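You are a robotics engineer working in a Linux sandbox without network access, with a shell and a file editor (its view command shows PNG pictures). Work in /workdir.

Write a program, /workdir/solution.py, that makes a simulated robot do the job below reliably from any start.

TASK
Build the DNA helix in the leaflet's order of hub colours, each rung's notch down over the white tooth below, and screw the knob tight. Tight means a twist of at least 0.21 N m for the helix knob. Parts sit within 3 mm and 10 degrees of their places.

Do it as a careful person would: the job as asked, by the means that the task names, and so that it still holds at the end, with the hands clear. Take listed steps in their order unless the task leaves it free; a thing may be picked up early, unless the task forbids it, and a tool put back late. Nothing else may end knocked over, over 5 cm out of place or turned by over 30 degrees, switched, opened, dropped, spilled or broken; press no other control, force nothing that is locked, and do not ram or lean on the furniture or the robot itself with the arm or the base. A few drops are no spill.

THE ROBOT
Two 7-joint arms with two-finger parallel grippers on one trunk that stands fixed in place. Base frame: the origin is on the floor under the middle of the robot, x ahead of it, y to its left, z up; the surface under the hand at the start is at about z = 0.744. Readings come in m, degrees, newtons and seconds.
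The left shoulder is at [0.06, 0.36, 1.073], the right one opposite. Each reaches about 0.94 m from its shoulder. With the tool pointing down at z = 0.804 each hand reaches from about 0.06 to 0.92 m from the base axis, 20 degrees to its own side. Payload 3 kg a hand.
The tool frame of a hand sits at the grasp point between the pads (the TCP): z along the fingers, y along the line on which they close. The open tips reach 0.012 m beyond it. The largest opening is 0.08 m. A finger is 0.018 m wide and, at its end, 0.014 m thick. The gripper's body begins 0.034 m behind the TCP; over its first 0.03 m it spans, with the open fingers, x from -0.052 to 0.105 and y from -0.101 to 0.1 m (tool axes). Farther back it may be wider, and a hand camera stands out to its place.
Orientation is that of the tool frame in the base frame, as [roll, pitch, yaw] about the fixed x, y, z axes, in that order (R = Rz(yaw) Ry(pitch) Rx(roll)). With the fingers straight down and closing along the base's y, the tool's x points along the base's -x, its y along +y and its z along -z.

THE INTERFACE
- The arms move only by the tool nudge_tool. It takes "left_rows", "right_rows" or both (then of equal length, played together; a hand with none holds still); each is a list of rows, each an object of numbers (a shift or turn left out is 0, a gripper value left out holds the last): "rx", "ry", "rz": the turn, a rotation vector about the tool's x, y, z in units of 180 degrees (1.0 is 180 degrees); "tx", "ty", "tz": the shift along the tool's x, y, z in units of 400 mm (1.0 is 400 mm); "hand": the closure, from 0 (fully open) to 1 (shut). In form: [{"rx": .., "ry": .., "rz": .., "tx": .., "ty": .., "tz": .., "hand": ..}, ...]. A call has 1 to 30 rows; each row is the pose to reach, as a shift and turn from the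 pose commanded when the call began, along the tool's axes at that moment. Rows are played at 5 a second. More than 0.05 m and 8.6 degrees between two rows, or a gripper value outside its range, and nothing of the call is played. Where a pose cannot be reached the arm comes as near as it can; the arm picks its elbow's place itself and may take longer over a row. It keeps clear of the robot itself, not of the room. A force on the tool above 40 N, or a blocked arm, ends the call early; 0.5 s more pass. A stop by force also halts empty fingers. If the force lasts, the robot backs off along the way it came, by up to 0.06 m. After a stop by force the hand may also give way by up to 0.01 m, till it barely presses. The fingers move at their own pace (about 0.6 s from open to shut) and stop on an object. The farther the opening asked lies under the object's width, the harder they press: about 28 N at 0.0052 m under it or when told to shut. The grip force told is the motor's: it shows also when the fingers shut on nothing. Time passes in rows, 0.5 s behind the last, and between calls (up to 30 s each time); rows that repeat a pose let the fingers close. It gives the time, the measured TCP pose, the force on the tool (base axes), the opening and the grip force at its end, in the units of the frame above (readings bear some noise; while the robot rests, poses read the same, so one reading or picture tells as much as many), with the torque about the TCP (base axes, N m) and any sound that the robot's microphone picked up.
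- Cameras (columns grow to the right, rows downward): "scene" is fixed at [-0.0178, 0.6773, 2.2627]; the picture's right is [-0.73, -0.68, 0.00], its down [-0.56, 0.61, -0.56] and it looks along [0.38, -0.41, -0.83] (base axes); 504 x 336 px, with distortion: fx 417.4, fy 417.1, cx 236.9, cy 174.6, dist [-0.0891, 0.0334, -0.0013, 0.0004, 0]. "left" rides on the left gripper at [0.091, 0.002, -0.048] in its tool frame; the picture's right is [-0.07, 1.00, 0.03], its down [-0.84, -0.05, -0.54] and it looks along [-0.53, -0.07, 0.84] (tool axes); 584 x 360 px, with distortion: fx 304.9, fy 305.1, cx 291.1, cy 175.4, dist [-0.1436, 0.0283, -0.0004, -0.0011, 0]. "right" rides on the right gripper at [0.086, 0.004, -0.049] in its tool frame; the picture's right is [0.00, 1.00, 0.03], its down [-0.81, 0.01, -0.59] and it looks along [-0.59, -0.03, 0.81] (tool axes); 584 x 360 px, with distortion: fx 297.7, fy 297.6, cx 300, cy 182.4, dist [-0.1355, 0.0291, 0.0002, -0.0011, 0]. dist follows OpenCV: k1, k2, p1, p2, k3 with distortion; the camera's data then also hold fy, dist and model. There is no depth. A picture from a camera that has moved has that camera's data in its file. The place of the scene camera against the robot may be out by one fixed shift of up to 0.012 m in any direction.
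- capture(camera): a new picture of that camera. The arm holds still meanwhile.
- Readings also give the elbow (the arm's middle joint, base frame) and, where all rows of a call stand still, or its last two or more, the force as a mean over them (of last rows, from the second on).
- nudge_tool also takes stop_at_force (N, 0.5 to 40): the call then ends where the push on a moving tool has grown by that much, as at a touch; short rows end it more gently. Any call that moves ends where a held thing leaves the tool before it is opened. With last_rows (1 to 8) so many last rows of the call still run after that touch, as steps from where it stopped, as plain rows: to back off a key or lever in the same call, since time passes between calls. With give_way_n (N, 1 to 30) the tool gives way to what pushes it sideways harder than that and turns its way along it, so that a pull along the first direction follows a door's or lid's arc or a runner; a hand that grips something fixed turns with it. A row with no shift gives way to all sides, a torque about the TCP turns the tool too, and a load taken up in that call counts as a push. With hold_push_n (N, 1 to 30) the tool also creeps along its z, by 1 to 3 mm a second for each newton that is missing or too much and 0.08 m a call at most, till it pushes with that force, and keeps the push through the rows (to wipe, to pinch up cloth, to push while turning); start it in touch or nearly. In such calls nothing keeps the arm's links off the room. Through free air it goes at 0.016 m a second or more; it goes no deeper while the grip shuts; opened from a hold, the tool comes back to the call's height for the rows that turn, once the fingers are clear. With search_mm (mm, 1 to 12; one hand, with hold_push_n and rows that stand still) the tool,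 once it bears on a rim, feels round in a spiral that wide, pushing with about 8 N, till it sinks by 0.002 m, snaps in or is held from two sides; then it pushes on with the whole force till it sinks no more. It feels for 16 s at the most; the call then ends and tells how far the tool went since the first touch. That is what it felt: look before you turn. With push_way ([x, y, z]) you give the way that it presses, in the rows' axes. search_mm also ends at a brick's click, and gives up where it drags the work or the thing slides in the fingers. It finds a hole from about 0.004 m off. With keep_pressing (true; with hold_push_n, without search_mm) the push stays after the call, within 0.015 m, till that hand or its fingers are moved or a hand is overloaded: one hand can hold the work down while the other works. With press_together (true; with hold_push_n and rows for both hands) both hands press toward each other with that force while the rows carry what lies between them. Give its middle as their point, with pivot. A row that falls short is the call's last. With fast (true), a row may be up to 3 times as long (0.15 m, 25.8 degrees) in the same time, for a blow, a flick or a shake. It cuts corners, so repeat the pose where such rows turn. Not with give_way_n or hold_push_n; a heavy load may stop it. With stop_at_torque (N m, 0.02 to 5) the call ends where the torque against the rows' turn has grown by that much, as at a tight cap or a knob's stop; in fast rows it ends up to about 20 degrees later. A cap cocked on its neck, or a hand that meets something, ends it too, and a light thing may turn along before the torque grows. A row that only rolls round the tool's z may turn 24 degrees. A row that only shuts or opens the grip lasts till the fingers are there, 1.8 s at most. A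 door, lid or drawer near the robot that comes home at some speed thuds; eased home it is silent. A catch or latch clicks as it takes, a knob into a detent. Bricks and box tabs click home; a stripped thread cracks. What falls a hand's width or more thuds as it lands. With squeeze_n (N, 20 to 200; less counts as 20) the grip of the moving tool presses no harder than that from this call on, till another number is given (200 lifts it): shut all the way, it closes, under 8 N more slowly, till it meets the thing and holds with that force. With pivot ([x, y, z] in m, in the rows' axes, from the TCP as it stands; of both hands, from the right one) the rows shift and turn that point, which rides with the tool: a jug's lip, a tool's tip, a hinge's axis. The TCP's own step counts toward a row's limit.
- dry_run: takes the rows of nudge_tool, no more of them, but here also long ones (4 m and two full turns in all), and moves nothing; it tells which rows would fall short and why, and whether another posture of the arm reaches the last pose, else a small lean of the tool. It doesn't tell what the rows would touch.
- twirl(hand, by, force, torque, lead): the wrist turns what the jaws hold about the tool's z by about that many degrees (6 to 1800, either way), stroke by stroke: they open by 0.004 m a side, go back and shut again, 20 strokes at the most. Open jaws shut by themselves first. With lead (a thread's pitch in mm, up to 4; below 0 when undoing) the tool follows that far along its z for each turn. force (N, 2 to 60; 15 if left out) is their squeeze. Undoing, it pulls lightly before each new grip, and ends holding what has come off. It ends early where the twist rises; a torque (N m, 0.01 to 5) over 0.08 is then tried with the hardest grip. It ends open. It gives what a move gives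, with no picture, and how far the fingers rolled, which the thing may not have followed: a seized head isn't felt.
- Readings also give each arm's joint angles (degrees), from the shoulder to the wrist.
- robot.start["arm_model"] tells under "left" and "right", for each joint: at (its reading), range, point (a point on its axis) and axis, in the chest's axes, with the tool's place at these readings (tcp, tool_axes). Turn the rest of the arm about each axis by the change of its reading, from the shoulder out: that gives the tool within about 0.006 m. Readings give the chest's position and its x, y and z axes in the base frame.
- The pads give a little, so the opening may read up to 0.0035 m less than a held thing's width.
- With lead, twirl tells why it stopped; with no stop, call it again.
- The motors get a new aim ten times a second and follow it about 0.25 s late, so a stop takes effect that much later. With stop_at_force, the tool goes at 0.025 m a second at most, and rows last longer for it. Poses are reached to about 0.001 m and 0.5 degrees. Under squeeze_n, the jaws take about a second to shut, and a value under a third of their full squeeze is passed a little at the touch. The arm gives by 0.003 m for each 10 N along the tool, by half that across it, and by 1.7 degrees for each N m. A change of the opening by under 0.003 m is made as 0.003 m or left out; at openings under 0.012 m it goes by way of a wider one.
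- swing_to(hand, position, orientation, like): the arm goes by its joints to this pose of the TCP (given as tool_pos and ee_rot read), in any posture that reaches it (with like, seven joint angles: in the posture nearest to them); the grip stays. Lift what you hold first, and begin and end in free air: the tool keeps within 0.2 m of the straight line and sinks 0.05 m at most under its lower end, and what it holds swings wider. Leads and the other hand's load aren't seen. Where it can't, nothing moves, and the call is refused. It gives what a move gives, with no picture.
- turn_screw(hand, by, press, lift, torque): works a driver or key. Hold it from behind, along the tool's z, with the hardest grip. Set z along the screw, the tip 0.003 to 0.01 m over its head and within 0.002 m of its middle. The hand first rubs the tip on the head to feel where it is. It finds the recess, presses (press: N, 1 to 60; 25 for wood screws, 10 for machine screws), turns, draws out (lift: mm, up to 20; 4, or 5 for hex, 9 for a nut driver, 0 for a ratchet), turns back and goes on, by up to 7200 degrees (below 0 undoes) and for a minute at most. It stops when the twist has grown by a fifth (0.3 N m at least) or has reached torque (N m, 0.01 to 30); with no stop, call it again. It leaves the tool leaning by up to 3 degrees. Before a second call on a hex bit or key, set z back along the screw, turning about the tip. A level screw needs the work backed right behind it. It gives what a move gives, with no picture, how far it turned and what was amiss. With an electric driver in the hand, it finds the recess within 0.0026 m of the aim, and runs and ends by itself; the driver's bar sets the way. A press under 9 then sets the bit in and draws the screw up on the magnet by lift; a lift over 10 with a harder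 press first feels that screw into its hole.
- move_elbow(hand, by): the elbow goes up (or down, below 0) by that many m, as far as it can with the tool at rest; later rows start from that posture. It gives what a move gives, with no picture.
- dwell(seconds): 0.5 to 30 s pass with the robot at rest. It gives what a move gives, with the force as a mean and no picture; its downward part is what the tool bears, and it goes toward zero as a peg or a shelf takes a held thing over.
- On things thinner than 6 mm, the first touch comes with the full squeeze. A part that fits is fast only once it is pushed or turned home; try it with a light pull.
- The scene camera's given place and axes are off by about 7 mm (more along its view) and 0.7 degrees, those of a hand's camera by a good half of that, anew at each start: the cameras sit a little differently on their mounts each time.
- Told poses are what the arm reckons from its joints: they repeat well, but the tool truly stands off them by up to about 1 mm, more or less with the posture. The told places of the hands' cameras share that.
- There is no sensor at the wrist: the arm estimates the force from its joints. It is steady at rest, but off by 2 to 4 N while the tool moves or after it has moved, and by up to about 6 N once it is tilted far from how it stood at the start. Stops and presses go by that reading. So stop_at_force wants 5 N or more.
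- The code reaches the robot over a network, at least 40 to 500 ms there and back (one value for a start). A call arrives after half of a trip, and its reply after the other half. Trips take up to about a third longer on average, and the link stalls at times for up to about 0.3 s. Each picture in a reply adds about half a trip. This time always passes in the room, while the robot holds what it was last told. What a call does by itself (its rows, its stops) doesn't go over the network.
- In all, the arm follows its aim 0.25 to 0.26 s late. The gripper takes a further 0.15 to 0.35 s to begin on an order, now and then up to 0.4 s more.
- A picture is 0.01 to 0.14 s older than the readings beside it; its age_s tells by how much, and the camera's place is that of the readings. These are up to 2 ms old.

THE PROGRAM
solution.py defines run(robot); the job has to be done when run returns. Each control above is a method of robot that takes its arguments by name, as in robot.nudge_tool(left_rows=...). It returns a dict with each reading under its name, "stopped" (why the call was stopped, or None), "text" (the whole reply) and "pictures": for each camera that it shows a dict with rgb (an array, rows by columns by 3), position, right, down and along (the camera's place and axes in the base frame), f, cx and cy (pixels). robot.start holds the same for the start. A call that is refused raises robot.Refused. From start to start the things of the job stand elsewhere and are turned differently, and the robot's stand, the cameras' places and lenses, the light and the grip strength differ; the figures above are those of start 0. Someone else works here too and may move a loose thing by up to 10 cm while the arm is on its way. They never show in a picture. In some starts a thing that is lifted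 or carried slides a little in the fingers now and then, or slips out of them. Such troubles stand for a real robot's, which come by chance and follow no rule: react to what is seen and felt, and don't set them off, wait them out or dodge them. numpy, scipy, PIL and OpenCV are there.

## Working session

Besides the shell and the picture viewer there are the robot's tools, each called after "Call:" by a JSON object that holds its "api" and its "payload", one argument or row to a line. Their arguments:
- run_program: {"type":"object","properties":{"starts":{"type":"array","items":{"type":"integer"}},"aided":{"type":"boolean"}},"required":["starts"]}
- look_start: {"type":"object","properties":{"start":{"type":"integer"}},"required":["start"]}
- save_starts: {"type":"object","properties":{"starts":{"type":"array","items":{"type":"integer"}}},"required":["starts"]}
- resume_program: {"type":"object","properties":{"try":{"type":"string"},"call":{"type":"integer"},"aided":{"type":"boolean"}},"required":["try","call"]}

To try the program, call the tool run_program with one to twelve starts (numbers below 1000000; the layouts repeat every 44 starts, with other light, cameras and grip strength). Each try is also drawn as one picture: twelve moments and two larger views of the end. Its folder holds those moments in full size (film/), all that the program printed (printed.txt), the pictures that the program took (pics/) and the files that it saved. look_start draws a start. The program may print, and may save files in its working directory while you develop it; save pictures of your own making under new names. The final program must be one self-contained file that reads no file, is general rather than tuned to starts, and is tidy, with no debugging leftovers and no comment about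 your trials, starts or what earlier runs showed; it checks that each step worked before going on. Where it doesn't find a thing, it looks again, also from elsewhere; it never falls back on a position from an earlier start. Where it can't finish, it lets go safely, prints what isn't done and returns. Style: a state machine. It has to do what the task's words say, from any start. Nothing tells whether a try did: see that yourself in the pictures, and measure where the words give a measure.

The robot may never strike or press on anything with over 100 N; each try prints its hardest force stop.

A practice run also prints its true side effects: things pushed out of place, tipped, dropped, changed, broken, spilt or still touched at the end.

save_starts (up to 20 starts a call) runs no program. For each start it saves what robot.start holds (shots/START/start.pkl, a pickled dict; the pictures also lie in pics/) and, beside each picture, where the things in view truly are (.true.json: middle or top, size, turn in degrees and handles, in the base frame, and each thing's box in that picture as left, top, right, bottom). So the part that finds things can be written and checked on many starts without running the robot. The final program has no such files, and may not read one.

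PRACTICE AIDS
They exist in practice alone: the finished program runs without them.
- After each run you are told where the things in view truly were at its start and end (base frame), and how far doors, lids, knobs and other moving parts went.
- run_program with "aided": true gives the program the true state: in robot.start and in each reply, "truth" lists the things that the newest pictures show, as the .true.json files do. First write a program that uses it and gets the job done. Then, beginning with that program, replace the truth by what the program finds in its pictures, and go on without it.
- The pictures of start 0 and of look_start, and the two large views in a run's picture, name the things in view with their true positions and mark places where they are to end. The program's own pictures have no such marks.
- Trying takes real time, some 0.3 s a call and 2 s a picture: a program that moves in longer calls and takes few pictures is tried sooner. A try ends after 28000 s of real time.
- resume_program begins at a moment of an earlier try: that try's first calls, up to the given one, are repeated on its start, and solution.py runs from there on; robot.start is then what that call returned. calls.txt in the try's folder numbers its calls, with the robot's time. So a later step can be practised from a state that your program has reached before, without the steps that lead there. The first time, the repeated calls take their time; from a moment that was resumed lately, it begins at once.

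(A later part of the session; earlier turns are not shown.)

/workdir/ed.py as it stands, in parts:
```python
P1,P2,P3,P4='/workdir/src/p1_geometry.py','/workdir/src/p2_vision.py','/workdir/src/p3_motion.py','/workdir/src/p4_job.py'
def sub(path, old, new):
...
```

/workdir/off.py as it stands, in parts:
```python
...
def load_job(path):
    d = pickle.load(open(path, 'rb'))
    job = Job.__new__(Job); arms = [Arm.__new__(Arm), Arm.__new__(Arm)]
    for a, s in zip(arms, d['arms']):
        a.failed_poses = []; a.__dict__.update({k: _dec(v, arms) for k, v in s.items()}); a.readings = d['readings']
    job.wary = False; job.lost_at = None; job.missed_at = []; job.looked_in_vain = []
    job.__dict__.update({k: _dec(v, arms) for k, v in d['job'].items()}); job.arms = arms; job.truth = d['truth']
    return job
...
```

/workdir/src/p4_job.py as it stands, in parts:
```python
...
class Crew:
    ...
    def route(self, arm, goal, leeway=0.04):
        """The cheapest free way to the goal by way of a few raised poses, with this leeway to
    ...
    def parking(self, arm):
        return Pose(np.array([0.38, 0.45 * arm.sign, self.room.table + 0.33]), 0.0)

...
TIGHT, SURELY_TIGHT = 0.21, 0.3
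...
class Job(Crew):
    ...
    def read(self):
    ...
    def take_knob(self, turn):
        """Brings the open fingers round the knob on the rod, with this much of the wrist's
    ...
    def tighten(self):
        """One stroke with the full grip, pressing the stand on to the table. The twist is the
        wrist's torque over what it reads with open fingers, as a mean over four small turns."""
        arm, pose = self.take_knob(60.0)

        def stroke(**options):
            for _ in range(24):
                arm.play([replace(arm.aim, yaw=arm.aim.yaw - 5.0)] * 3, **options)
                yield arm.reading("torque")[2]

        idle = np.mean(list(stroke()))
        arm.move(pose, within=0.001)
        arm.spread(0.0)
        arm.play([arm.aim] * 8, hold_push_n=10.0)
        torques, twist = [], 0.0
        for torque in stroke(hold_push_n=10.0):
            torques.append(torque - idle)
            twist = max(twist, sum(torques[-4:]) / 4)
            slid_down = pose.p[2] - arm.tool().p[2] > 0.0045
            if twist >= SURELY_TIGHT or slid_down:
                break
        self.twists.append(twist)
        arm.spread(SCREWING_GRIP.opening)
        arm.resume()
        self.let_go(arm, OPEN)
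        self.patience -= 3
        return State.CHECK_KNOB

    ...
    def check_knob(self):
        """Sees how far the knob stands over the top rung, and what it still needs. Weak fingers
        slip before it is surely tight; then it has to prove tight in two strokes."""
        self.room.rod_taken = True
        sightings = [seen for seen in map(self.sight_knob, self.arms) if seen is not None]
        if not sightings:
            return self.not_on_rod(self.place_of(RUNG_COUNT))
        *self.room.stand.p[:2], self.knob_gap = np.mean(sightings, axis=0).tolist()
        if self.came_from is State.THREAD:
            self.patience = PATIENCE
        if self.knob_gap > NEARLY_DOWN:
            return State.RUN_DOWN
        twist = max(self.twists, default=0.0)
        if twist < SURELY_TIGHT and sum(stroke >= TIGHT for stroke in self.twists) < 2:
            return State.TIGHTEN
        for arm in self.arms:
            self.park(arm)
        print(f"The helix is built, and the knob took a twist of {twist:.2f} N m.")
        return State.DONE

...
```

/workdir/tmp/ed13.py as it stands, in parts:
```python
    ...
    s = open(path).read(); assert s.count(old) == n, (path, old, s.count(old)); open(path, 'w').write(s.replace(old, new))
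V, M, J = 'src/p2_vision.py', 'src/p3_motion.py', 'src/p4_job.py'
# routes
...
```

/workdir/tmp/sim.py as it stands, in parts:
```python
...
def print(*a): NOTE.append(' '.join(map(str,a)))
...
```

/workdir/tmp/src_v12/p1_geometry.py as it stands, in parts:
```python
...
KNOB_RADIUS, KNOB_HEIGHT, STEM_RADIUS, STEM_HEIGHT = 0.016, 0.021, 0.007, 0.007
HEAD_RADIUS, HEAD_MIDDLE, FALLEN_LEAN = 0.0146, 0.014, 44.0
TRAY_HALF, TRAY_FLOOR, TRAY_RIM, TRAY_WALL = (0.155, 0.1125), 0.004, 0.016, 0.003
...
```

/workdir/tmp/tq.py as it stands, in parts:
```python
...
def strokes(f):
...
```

```bash
cd /workdir; python3 tmp/tq.py runs/039*/log.txt runs/04[2-9]*/log.txt 2>&1 | grep -B3 knob | cut -c1-220 | head -130
```

```text
runs/039_start176/log.txt 3 r
  idle by 6 [-0.07 -0.02 -0.03 -0.06] sd 0.047 Fi 0.3
  load [-0.03 -0.03  0.06  0.01  0.12  0.05 -0.    0.07  0.05 -0.07 -0.11 -0.01  0.02  0.03  0.07  0.09  0.1   0.04  0.11  0.08  0.02 -0.01  0.05  0.01] dz -0.8
     knob [   0   -5  -10  -15  -20  -25  -30  -35  -40  -45  -50  -55  -60  -66  -70  -75  -80  -85  -91  -96 -100 -106 -111 -116] stand [0 0 0 0 0 0 0 0 0 0 0 0 0 0 0 0 0 0 0 0 0 0 0 0]
  load [-0.08 -0.06 -0.05 -0.01 -0.12 -0.02 -0.02 -0.08 -0.06 -0.1  -0.1  -0.05 -0.03 -0.06 -0.04 -0.07 -0.12 -0.06 -0.04  0.09  0.11  0.02 -0.03  0.1 ] dz -1.3
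     knob [   0   -4   -9  -15  -20  -25  -30  -35  -40  -45  -50  -55  -60  -65  -70  -75  -80  -86  -91  -96 -101 -106 -111 -116] stand [0 0 0 0 0 0 0 0 0 0 0 0 0 0 0 0 0 0 0 0 0 0 0 0]
  load [0.15 0.24 0.17 0.24 0.3  0.31 0.35 0.27 0.4 ] dz -2.6
     knob [  0  -4  -8 -11 -14 -18 -21 -21 -22] stand [0 0 0 0 0 0 0 0 0]
runs/039_start180/log.txt 3 r
  idle by 6 [0.14 0.12 0.15 0.12] sd 0.049 Fi -0.6
  load [ 0.06  0.02  0.08  0.18  0.1   0.06  0.04 -0.01  0.1   0.1  -0.05 -0.07 -0.11 -0.07  0.03  0.06  0.09  0.07  0.14  0.07  0.16  0.07  0.07  0.05] dz -0.1
     knob [   0   -5  -10  -15  -20  -25  -30  -35  -40  -44  -49  -54  -60  -64  -69  -74  -79  -84  -89  -94  -99 -104 -109 -114] stand [0 0 0 0 0 0 0 0 0 0 0 0 0 0 0 0 0 0 0 0 0 0 0 0]
  load [-0.08  0.02  0.06  0.07  0.08  0.07  0.12  0.04  0.02  0.02  0.01 -0.04 -0.03  0.01  0.05  0.14  0.06  0.06  0.1  -0.01  0.08  0.17  0.31  0.18] dz -0.7
     knob [   0   -5  -10  -15  -20  -25  -30  -35  -40  -45  -50  -55  -60  -65  -70  -75  -80  -85  -90  -95 -100 -105 -110 -115] stand [0 0 0 0 0 0 0 0 0 0 0 0 0 0 0 0 0 0 0 0 0 0 0 0]
  load [0.22 0.16 0.07 0.1  0.14 0.09 0.15 0.16 0.32 0.25 0.24 0.26 0.46] dz -2.7
     knob [  0  -5  -9  -9 -10 -14 -18 -22 -24 -24 -25 -27 -32] stand [ 0  0  0  0  0  0 -1 -1 -1 -1 -2 -2 -3]
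runs/039_start181/log.txt 1 r
  idle by 6 [ 0.03  0.09  0.04 -0.01] sd 0.09007092198581561 Fi 1.0
  load [0.32 0.32 0.17 0.18 0.34 0.14 0.24 0.18 0.27 0.17 0.27 0.39 0.28] dz -1.8
     knob [  0  -4  -8 -11 -13 -14 -14 -14 -14 -14 -14 -15 -18] stand [0 0 0 0 0 0 0 0 0 0 0 0 0]
runs/039_start186/log.txt 1 r
  idle by 6 [0.03 0.15 0.1  0.08] sd 0.05177304964539007 Fi 0.7
  load [0.21 0.11 0.16 0.16 0.16 0.31 0.44 0.32] dz -0.8
     knob [  0  -5 -10 -15 -20 -24 -25 -29] stand [0 0 0 0 0 0 0 0]
runs/039_start192/log.txt 1 r
  idle by 6 [ 0.06 -0.03 -0.04 -0.06] sd 0.06099290780141844 Fi -0.5
  load [0.02 0.24 0.18 0.16 0.17 0.13 0.28 0.24 0.28 0.22 0.18 0.16 0.16 0.17 0.41 0.32] dz -1.8
     knob [  0  -5 -10 -15 -19 -22 -26 -30 -31 -31 -31 -32 -32 -32 -34 -37] stand [0 0 0 0 0 0 0 0 0 0 0 0 0 0 0 0]
runs/039_start193/log.txt 3 r
  idle by 6 [-0.14 -0.17 -0.21 -0.17] sd 0.076 Fi -0.2
  load [-0.   -0.19 -0.09  0.16  0.05 -0.02  0.01  0.09 -0.14  0.08 -0.08  0.02  0.1   0.01  0.11 -0.11 -0.05  0.06 -0.1  -0.01  0.13 -0.04 -0.03 -0.15] dz -0.6
     knob [   0   -5  -10  -15  -20  -25  -30  -36  -40  -46  -51  -56  -61  -66  -71  -76  -81  -86  -91  -96 -102 -106 -112 -116] stand [0 0 0 0 0 0 0 0 0 0 0 0 0 0 0 0 0 0 0 0 0 0 0 0]
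  load [-0.    0.13 -0.17 -0.04 -0.14 -0.17 -0.1  -0.08 -0.09 -0.13 -0.02 -0.04 -0.14 -0.    0.1   0.1   0.09  0.1   0.12  0.37  0.09  0.16  0.1   0.17] dz -1.5
     knob [   0   -5  -10  -15  -20  -25  -29  -35  -39  -45  -50  -54  -60  -65  -68  -72  -77  -82  -87  -91  -94  -97 -102 -106] stand [0 0 0 0 0 0 0 0 0 0 0 0 0 0 0 0 0 0 0 0 0 0 0 0]
  load [0.19 0.2  0.26 0.29 0.36 0.37 0.24 0.35 0.28 0.4  0.46] dz -1.0
     knob [  0  -5 -10 -15 -19 -24 -29 -34 -39 -44 -45] stand [0 0 0 0 0 0 0 0 0 0 0]
runs/039_start194/log.txt 2 r
  idle by 6 [-0.   -0.04  0.04 -0.  ] sd 0.07304964539007092 Fi -1.1
  load [-0.03  0.03  0.01  0.01  0.11  0.13  0.09  0.03  0.16  0.27  0.29  0.22  0.29  0.37  0.32  0.2   0.23  0.1   0.22  0.4   0.31  0.24  0.27  0.28] dz -3.6
     knob [  0  -4 -10 -14 -20 -24 -29 -34 -38 -42 -46 -50 -52 -54 -55 -55 -55 -55 -55 -56 -57 -57 -57 -57] stand [0 0 0 0 0 0 0 0 0 0 0 0 0 0 0 0 0 0 0 0 0 0 0 0]
  load [-0.01  0.35  0.29  0.32  0.25  0.24  0.34  0.14  0.22] dz -4.2
     knob [ 0  0 -3 -3 -3 -4 -4 -4 -4] stand [ 0  0 -3 -3 -3 -3 -3 -3 -3]
runs/039_start208/log.txt 1 r
  idle by 6 [ 0.03 -0.01  0.04  0.1 ] sd 0.05035460992907801 Fi 0.8
  load [ 0.16  0.13  0.1   0.07 -0.01  0.13  0.21  0.29  0.27  0.15  0.14  0.05  0.16  0.36  0.3   0.27  0.37  0.28  0.39  0.47] dz -0.3
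     knob [  0  -5 -10 -15 -20 -25 -30 -35 -40 -45 -50 -56 -60 -66 -71 -75 -80 -85 -90 -95] stand [0 0 0 0 0 0 0 0 0 0 0 0 0 0 0 0 0 0 0 0]
runs/039_start30/log.txt 1 r
  idle by 6 [0.06 0.08 0.06 0.06] sd 0.04539007092198582 Fi -0.2
  load [0.47 0.52 0.4 ] dz -0.6
     knob [ 0 -5 -5] stand [0 0 0]
runs/039_start34/log.txt 1 r
  idle by 6 [-0.09 -0.09 -0.08 -0.07] sd 0.05177304964539007 Fi 0.5
  load [ 0.2   0.1   0.12  0.01  0.11  0.14  0.08 -0.03  0.08  0.12  0.13  0.31  0.25  0.35  0.27  0.19  0.2   0.24  0.16  0.36  0.34  0.21  0.36] dz -4.2
     knob [  0  -4  -9 -14 -19 -24 -29 -28 -33 -38 -43 -47 -52 -57 -61 -65 -68 -68 -68 -68 -71 -74 -77] stand [0 0 0 0 0 0 0 0 0 0 0 0 0 0 0 0 0 0 0 0 0 0 0]
runs/039_start38/log.txt 1 l
  idle by 6 [-0.11 -0.11 -0.17 -0.18] sd 0.05106382978723404 Fi 0.5
  load [0.04 0.05 0.09 0.06 0.1  0.03 0.06 0.15 0.11 0.08 0.19 0.18 0.25 0.22 0.27 0.23 0.3  0.35] dz -1.6
     knob [  0  -5 -10 -15 -20 -25 -30 -35 -40 -45 -49 -54 -59 -64 -69 -70 -71 -71] stand [ 0  0  0  0  0  0  0  0  0  0  0  0  0  0 -1 -1 -1 -1]
runs/039_start40/log.txt 1 r
  idle by 6 [-0.    0.06 -0.01  0.09] sd 0.08581560283687943 Fi 2.3
  load [0.58 0.66] dz 0.0
     knob [ 0 -4] stand [0 0]
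runs/042_start194/log.txt 2 r
  idle by 6 [ 0.01 -0.01 -0.   -0.03] sd 0.06028368794326242 Fi -0.9
  load [0.16 0.3  0.13 0.28 0.31 0.27 0.13 0.1  0.22] dz -4.9
     knob [ 0  0 -1 -1 -1 -3 -3 -3 -3] stand [ 0  0  0  0 -1 -2 -2 -2 -2]
  load [0.14 0.15 0.48 0.24 0.28] dz -0.1
     knob [ 0  0  0 -1 -1] stand [0 0 0 0 0]
runs/042_start4403/log.txt 1 l
  idle by 6 [-0.11 -0.08 -0.09 -0.14] sd 0.08581560283687943 Fi -0.2
  load [0.18 0.18 0.46 0.37] dz -0.7
     knob [ 0 -1 -3 -6] stand [0 0 0 0]
runs/042_start4449/log.txt 1 r
  idle by 6 [ 0.08  0.16  0.01 -0.02] sd 0.09574468085106384 Fi 1.3
  load [0.13 0.15 0.34 0.41] dz -0.4
     knob [  0  -5  -9 -12] stand [0 0 0 0]
runs/042_start4451/log.txt 1 l
  idle by 6 [0.3  0.38 0.32 0.28] sd 0.06382978723404255 Fi -1.2
  load [ 0.15 -0.01 -0.09  0.16  0.41  0.51  0.57] dz -1.6
     knob [  0   0   0   0  -4  -9 -13] stand [0 0 0 0 0 0 0]
runs/042_start4499/log.txt 1 r
  idle by 6 [0.09 0.06 0.1  0.01] sd 0.09290780141843973 Fi -0.1
  load [0.16 0.21 0.22 0.46 0.37] dz -0.2
     knob [  0  -5  -9 -13 -18] stand [0 0 0 0 0]
runs/042_start4547/log.txt 1 l
  idle by 6 [-0.03 -0.04 -0.04 -0.06] sd 0.07375886524822695 Fi 0.0
  load [0.22 0.3  0.24 0.22 0.34 0.35 0.34] dz -0.5
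     knob [  0  -4  -7 -11 -15 -17 -17] stand [ 0  0  0  0  0 -1 -1]
runs/042_start4737/log.txt 1 r
  idle by 6 [ 0.02 -0.01  0.06 -0.02] sd 0.06666666666666667 Fi -1.0
  load [0.44 0.34 0.43 0.4 ] dz -0.5
     knob [  0  -5  -9 -10] stand [ 0  0 -1 -1]
runs/042_start4833/log.txt 1 l
  idle by 6 [0.08 0.09 0.12 0.09] sd 0.05319148936170213 Fi -1.2
  load [0.3  0.38 0.41 0.28] dz -1.5
     knob [ 0  0  0 -1] stand [0 0 0 0]
runs/043_start34/log.txt 2 r
  idle by 6 [-0.12 -0.12 -0.09 -0.09] sd 0.04539007092198582 Fi -0.1
  load [0.13 0.16 0.19 0.1  0.13] dz -3.4
     knob [0 0 0 0 0] stand [0 0 0 0 0]
  load [0.15 0.25 0.3  0.28 0.15 0.28 0.38 0.29 0.31 0.37] dz 0.0
     knob [  0   0   0  -1  -1  -1  -6 -10 -11 -11] stand [0 0 0 0 0 0 0 0 0 0]
runs/044_start34/log.txt 2 l
  idle by 6 [0.23 0.25 0.19 0.18] sd 0.06170212765957447 Fi -0.1
  load [ 0.08 -0.    0.08  0.15  0.17 -0.01 -0.1  -0.    0.1   0.04  0.1   0.16  0.33  0.19  0.13  0.18  0.19  0.37  0.26  0.08 -0.01 -0.08  0.01  0.07] dz -3.8
     knob [  0  -5  -5 -10 -15 -20 -25 -29 -34 -39 -43 -47 -48 -51 -52 -52 -56 -60 -60 -60 -60 -60 -60 -60] stand [ 0  0  0  0  0  0  0  0  0  0  0  0  0  0 -1 -1 -1 -1 -1 -1 -1 -1 -1 -1]
  load [ 0.21  0.26  0.11 -0.02 -0.12  0.14  0.13  0.23  0.2   0.18  0.2   0.13  0.12 -0.01  0.11  0.09] dz -4.1
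     knob [ 0  0  0  0  0 -1 -1 -2 -2 -2 -2 -3 -3 -3 -3 -3] stand [0 0 0 0 0 0 0 0 0 0 0 0 0 0 0 0]
runs/046_start34/log.txt 2 r
  idle by 6 [-0.13 -0.11 -0.05 -0.08] sd 0.04042553191489362 Fi -0.1
  load [0.05 0.17 0.12 0.22 0.21 0.16 0.25 0.27 0.04 0.23 0.29 0.12 0.08 0.14 0.11 0.25 0.26 0.15 0.22 0.22 0.18 0.11 0.09 0.09] dz -3.7
     knob [  0   0   0   0   0   0  -3  -7 -11 -12 -12 -12 -12 -12 -12 -12 -13 -13 -13 -13 -13 -13 -13 -13] stand [ 0 -1 -1 -1 -1 -1 -2 -2 -2 -3 -3 -3 -3 -3 -3 -3 -3 -3 -3 -3 -3 -3 -3 -3]
  load [0.37 0.32 0.29 0.22 0.25 0.26 0.37] dz -4.6
     knob [0 0 0 0 0 0 0] stand [0 0 0 0 0 0 0]
```

```bash
cd /workdir; cat > tmp/tq2.py <<'E'
import re,glob,numpy as np
np.set_printoptions(precision=2,suppress=True,linewidth=220)
rows=[]
for f in sorted(glob.glob('runs/0[3-5]*/log.txt')):
    on=False
    for l in open(f):
        if 'STATE' in l: on='tighten' in l; idle=[]; prev=None
        elif on and re.search(r'nudge . 3 ',l):
            v=[eval(x) for x in re.findall(r'\[[-\d., e]+\]',l)]
            if len(v)<6 or len(v[5])!=2: continue
            if 'hold_push' not in l: idle.append(v[3][2]); continue
            rel=(v[5][0]-v[1][2])%360; op=float(re.search(r'op ([\d.]+)',l).group(1))
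            if prev is not None and len(idle)>=24:
                slip=(rel-prev+180)%360-180
                rows.append((f,rel,slip,op,v[3][2]-np.mean(idle)))
            prev=rel
A=np.array([r[1:] for r in rows]); F=np.array([r[0] for r in rows])
s=A[:,1]>2.5
for per in (30,36,40,45,60): print(per, abs(np.mean((A[s,2]-A[s,2].mean())*np.exp(2j*np.pi*A[s,0]/per)))*2000)
per=max((30,36,40,45,60),key=lambda per:abs(np.mean((A[s,2]-A[s,2].mean())*np.exp(2j*np.pi*A[s,0]/per))))
for name,m in (('all slipping',s),('start34 but 051',s&np.char.endswith(F,'start34/log.txt')&~np.char.startswith(F,'runs/051')),('051',s&np.char.startswith(F,'runs/051'))):
    print(name)
    b=(A[:,0]%per//(per/9)).astype(int)
    print('  n ',[int((m&(b==k)).sum()) for k in range(9)])
    print('  op',np.array([A[m&(b==k),2].mean()*1000 for k in range(9)]))
    print('  tq',np.array([A[m&(b==k),3].mean() for k in range(9)]))
E
python3 -W ignore tmp/tq2.py
```

```text
30 0.17117653888752177
36 0.12445304660474295
40 0.03863420386596511
45 0.4991531870419606
60 0.024635214414392252
all slipping
  n  [50, 53, 59, 59, 39, 35, 19, 24, 28]
  op [31.26 31.12 30.85 30.52 30.33 30.35 30.83 31.14 31.29]
  tq [0.16 0.13 0.13 0.21 0.22 0.27 0.28 0.28 0.23]
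start34 but 051
  n  [12, 12, 14, 14, 10, 10, 7, 10, 12]
  op [31.4  31.13 30.83 30.47 30.34 30.52 30.89 31.14 31.37]
  tq [0.1  0.08 0.08 0.21 0.18 0.22 0.21 0.24 0.2 ]
051
  n  [21, 21, 22, 16, 7, 0, 0, 0, 2]
  op [31.18 31.1  30.98 30.73 30.36   nan   nan   nan 31.3 ]
  tq [0.11 0.09 0.11 0.18 0.16  nan  nan  nan 0.26]
```

```bash
cd /workdir; cat > tmp/ed14.py <<'E'
def sub(path, old, new, n=1):
    s = open(path).read(); assert s.count(old) == n, (path, old, s.count(old)); open(path, 'w').write(s.replace(old, new))
J = 'src/p4_job.py'
sub(J, '''        wrist's torque over what it reads with open fingers, as a mean over four small turns."""
        arm, pose = self.take_knob(60.0)
''', '''        wrist's torque over what it reads with open fingers, as a mean over four small turns.
        Slipping fingers twist hard only as they climb a lobe, so each stroke begins elsewhere."""
        arm, pose = self.take_knob(60.0 - 20.0 * len(self.twists) % KNOB_LOBE)
''')
sub(J, '''        slip before it is surely tight; then it has to prove tight in two strokes."""''',
       '''        slip before it is surely tight; then it has to prove tight in two strokes out of three."""''')
sub(J, '''        twist = max(self.twists, default=0.0)
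        if twist < SURELY_TIGHT and sum(stroke >= TIGHT for stroke in self.twists) < 2:
''', '''        twist = max(self.twists[-3:], default=0.0)
        if twist < SURELY_TIGHT and sum(stroke >= TIGHT for stroke in self.twists[-3:]) < 2:
''')
sub('src/p1_geometry.py', 'HEAD_RADIUS, HEAD_MIDDLE, FALLEN_LEAN = 0.0146, 0.014, 44.0', 'HEAD_RADIUS, HEAD_MIDDLE, KNOB_LOBE, FALLEN_LEAN = 0.0146, 0.014, 45.0, 44.0')
E
grep -c KNOB_LOBE src/p4_job.py; grep -q KNOB_LOBE src/p4_job.py || python3 tmp/ed14.py; ./mk.sh && awk 'length>100' solution.py; python3 -m pyflakes solution.py 2>&1 | head; python3 - <<'E'
exec(open('/workdir/off.py').read())
job = load_job('/workdir/runs/050_start22/st_0343_recover.pkl')
L,R = job.arms
print([job.route(R,job.parking(R),w) for w in (0.04,0.025)])
E
cp solution.py tmp/solution_v13.py; rm -rf tmp/src_v13; cp -r src tmp/src_v13; ./mk.sh dev; ls runs | sed 's/.*start//' | sort -n | uniq | tail -40 | tr '\n' ' '
```

```text
0
2458 solution.py
python3.13: No module named pyflakes
[None, [Pose(p=array([ 0.38  , -0.45  ,  1.0711]), yaw=0.0, tilt=0.0, roll=0.0)]]
2573 solution.py
107 113 125 144 176 180 181 186 192 193 194 208 4401 4403 4449 4451 4497 4499 4545 4547 4593 4641 4689 4737 4785 4833 4881 4886 5283 5331 5379 5427 5475 5523 5571 5619 5667 5715 5763 5798 
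```

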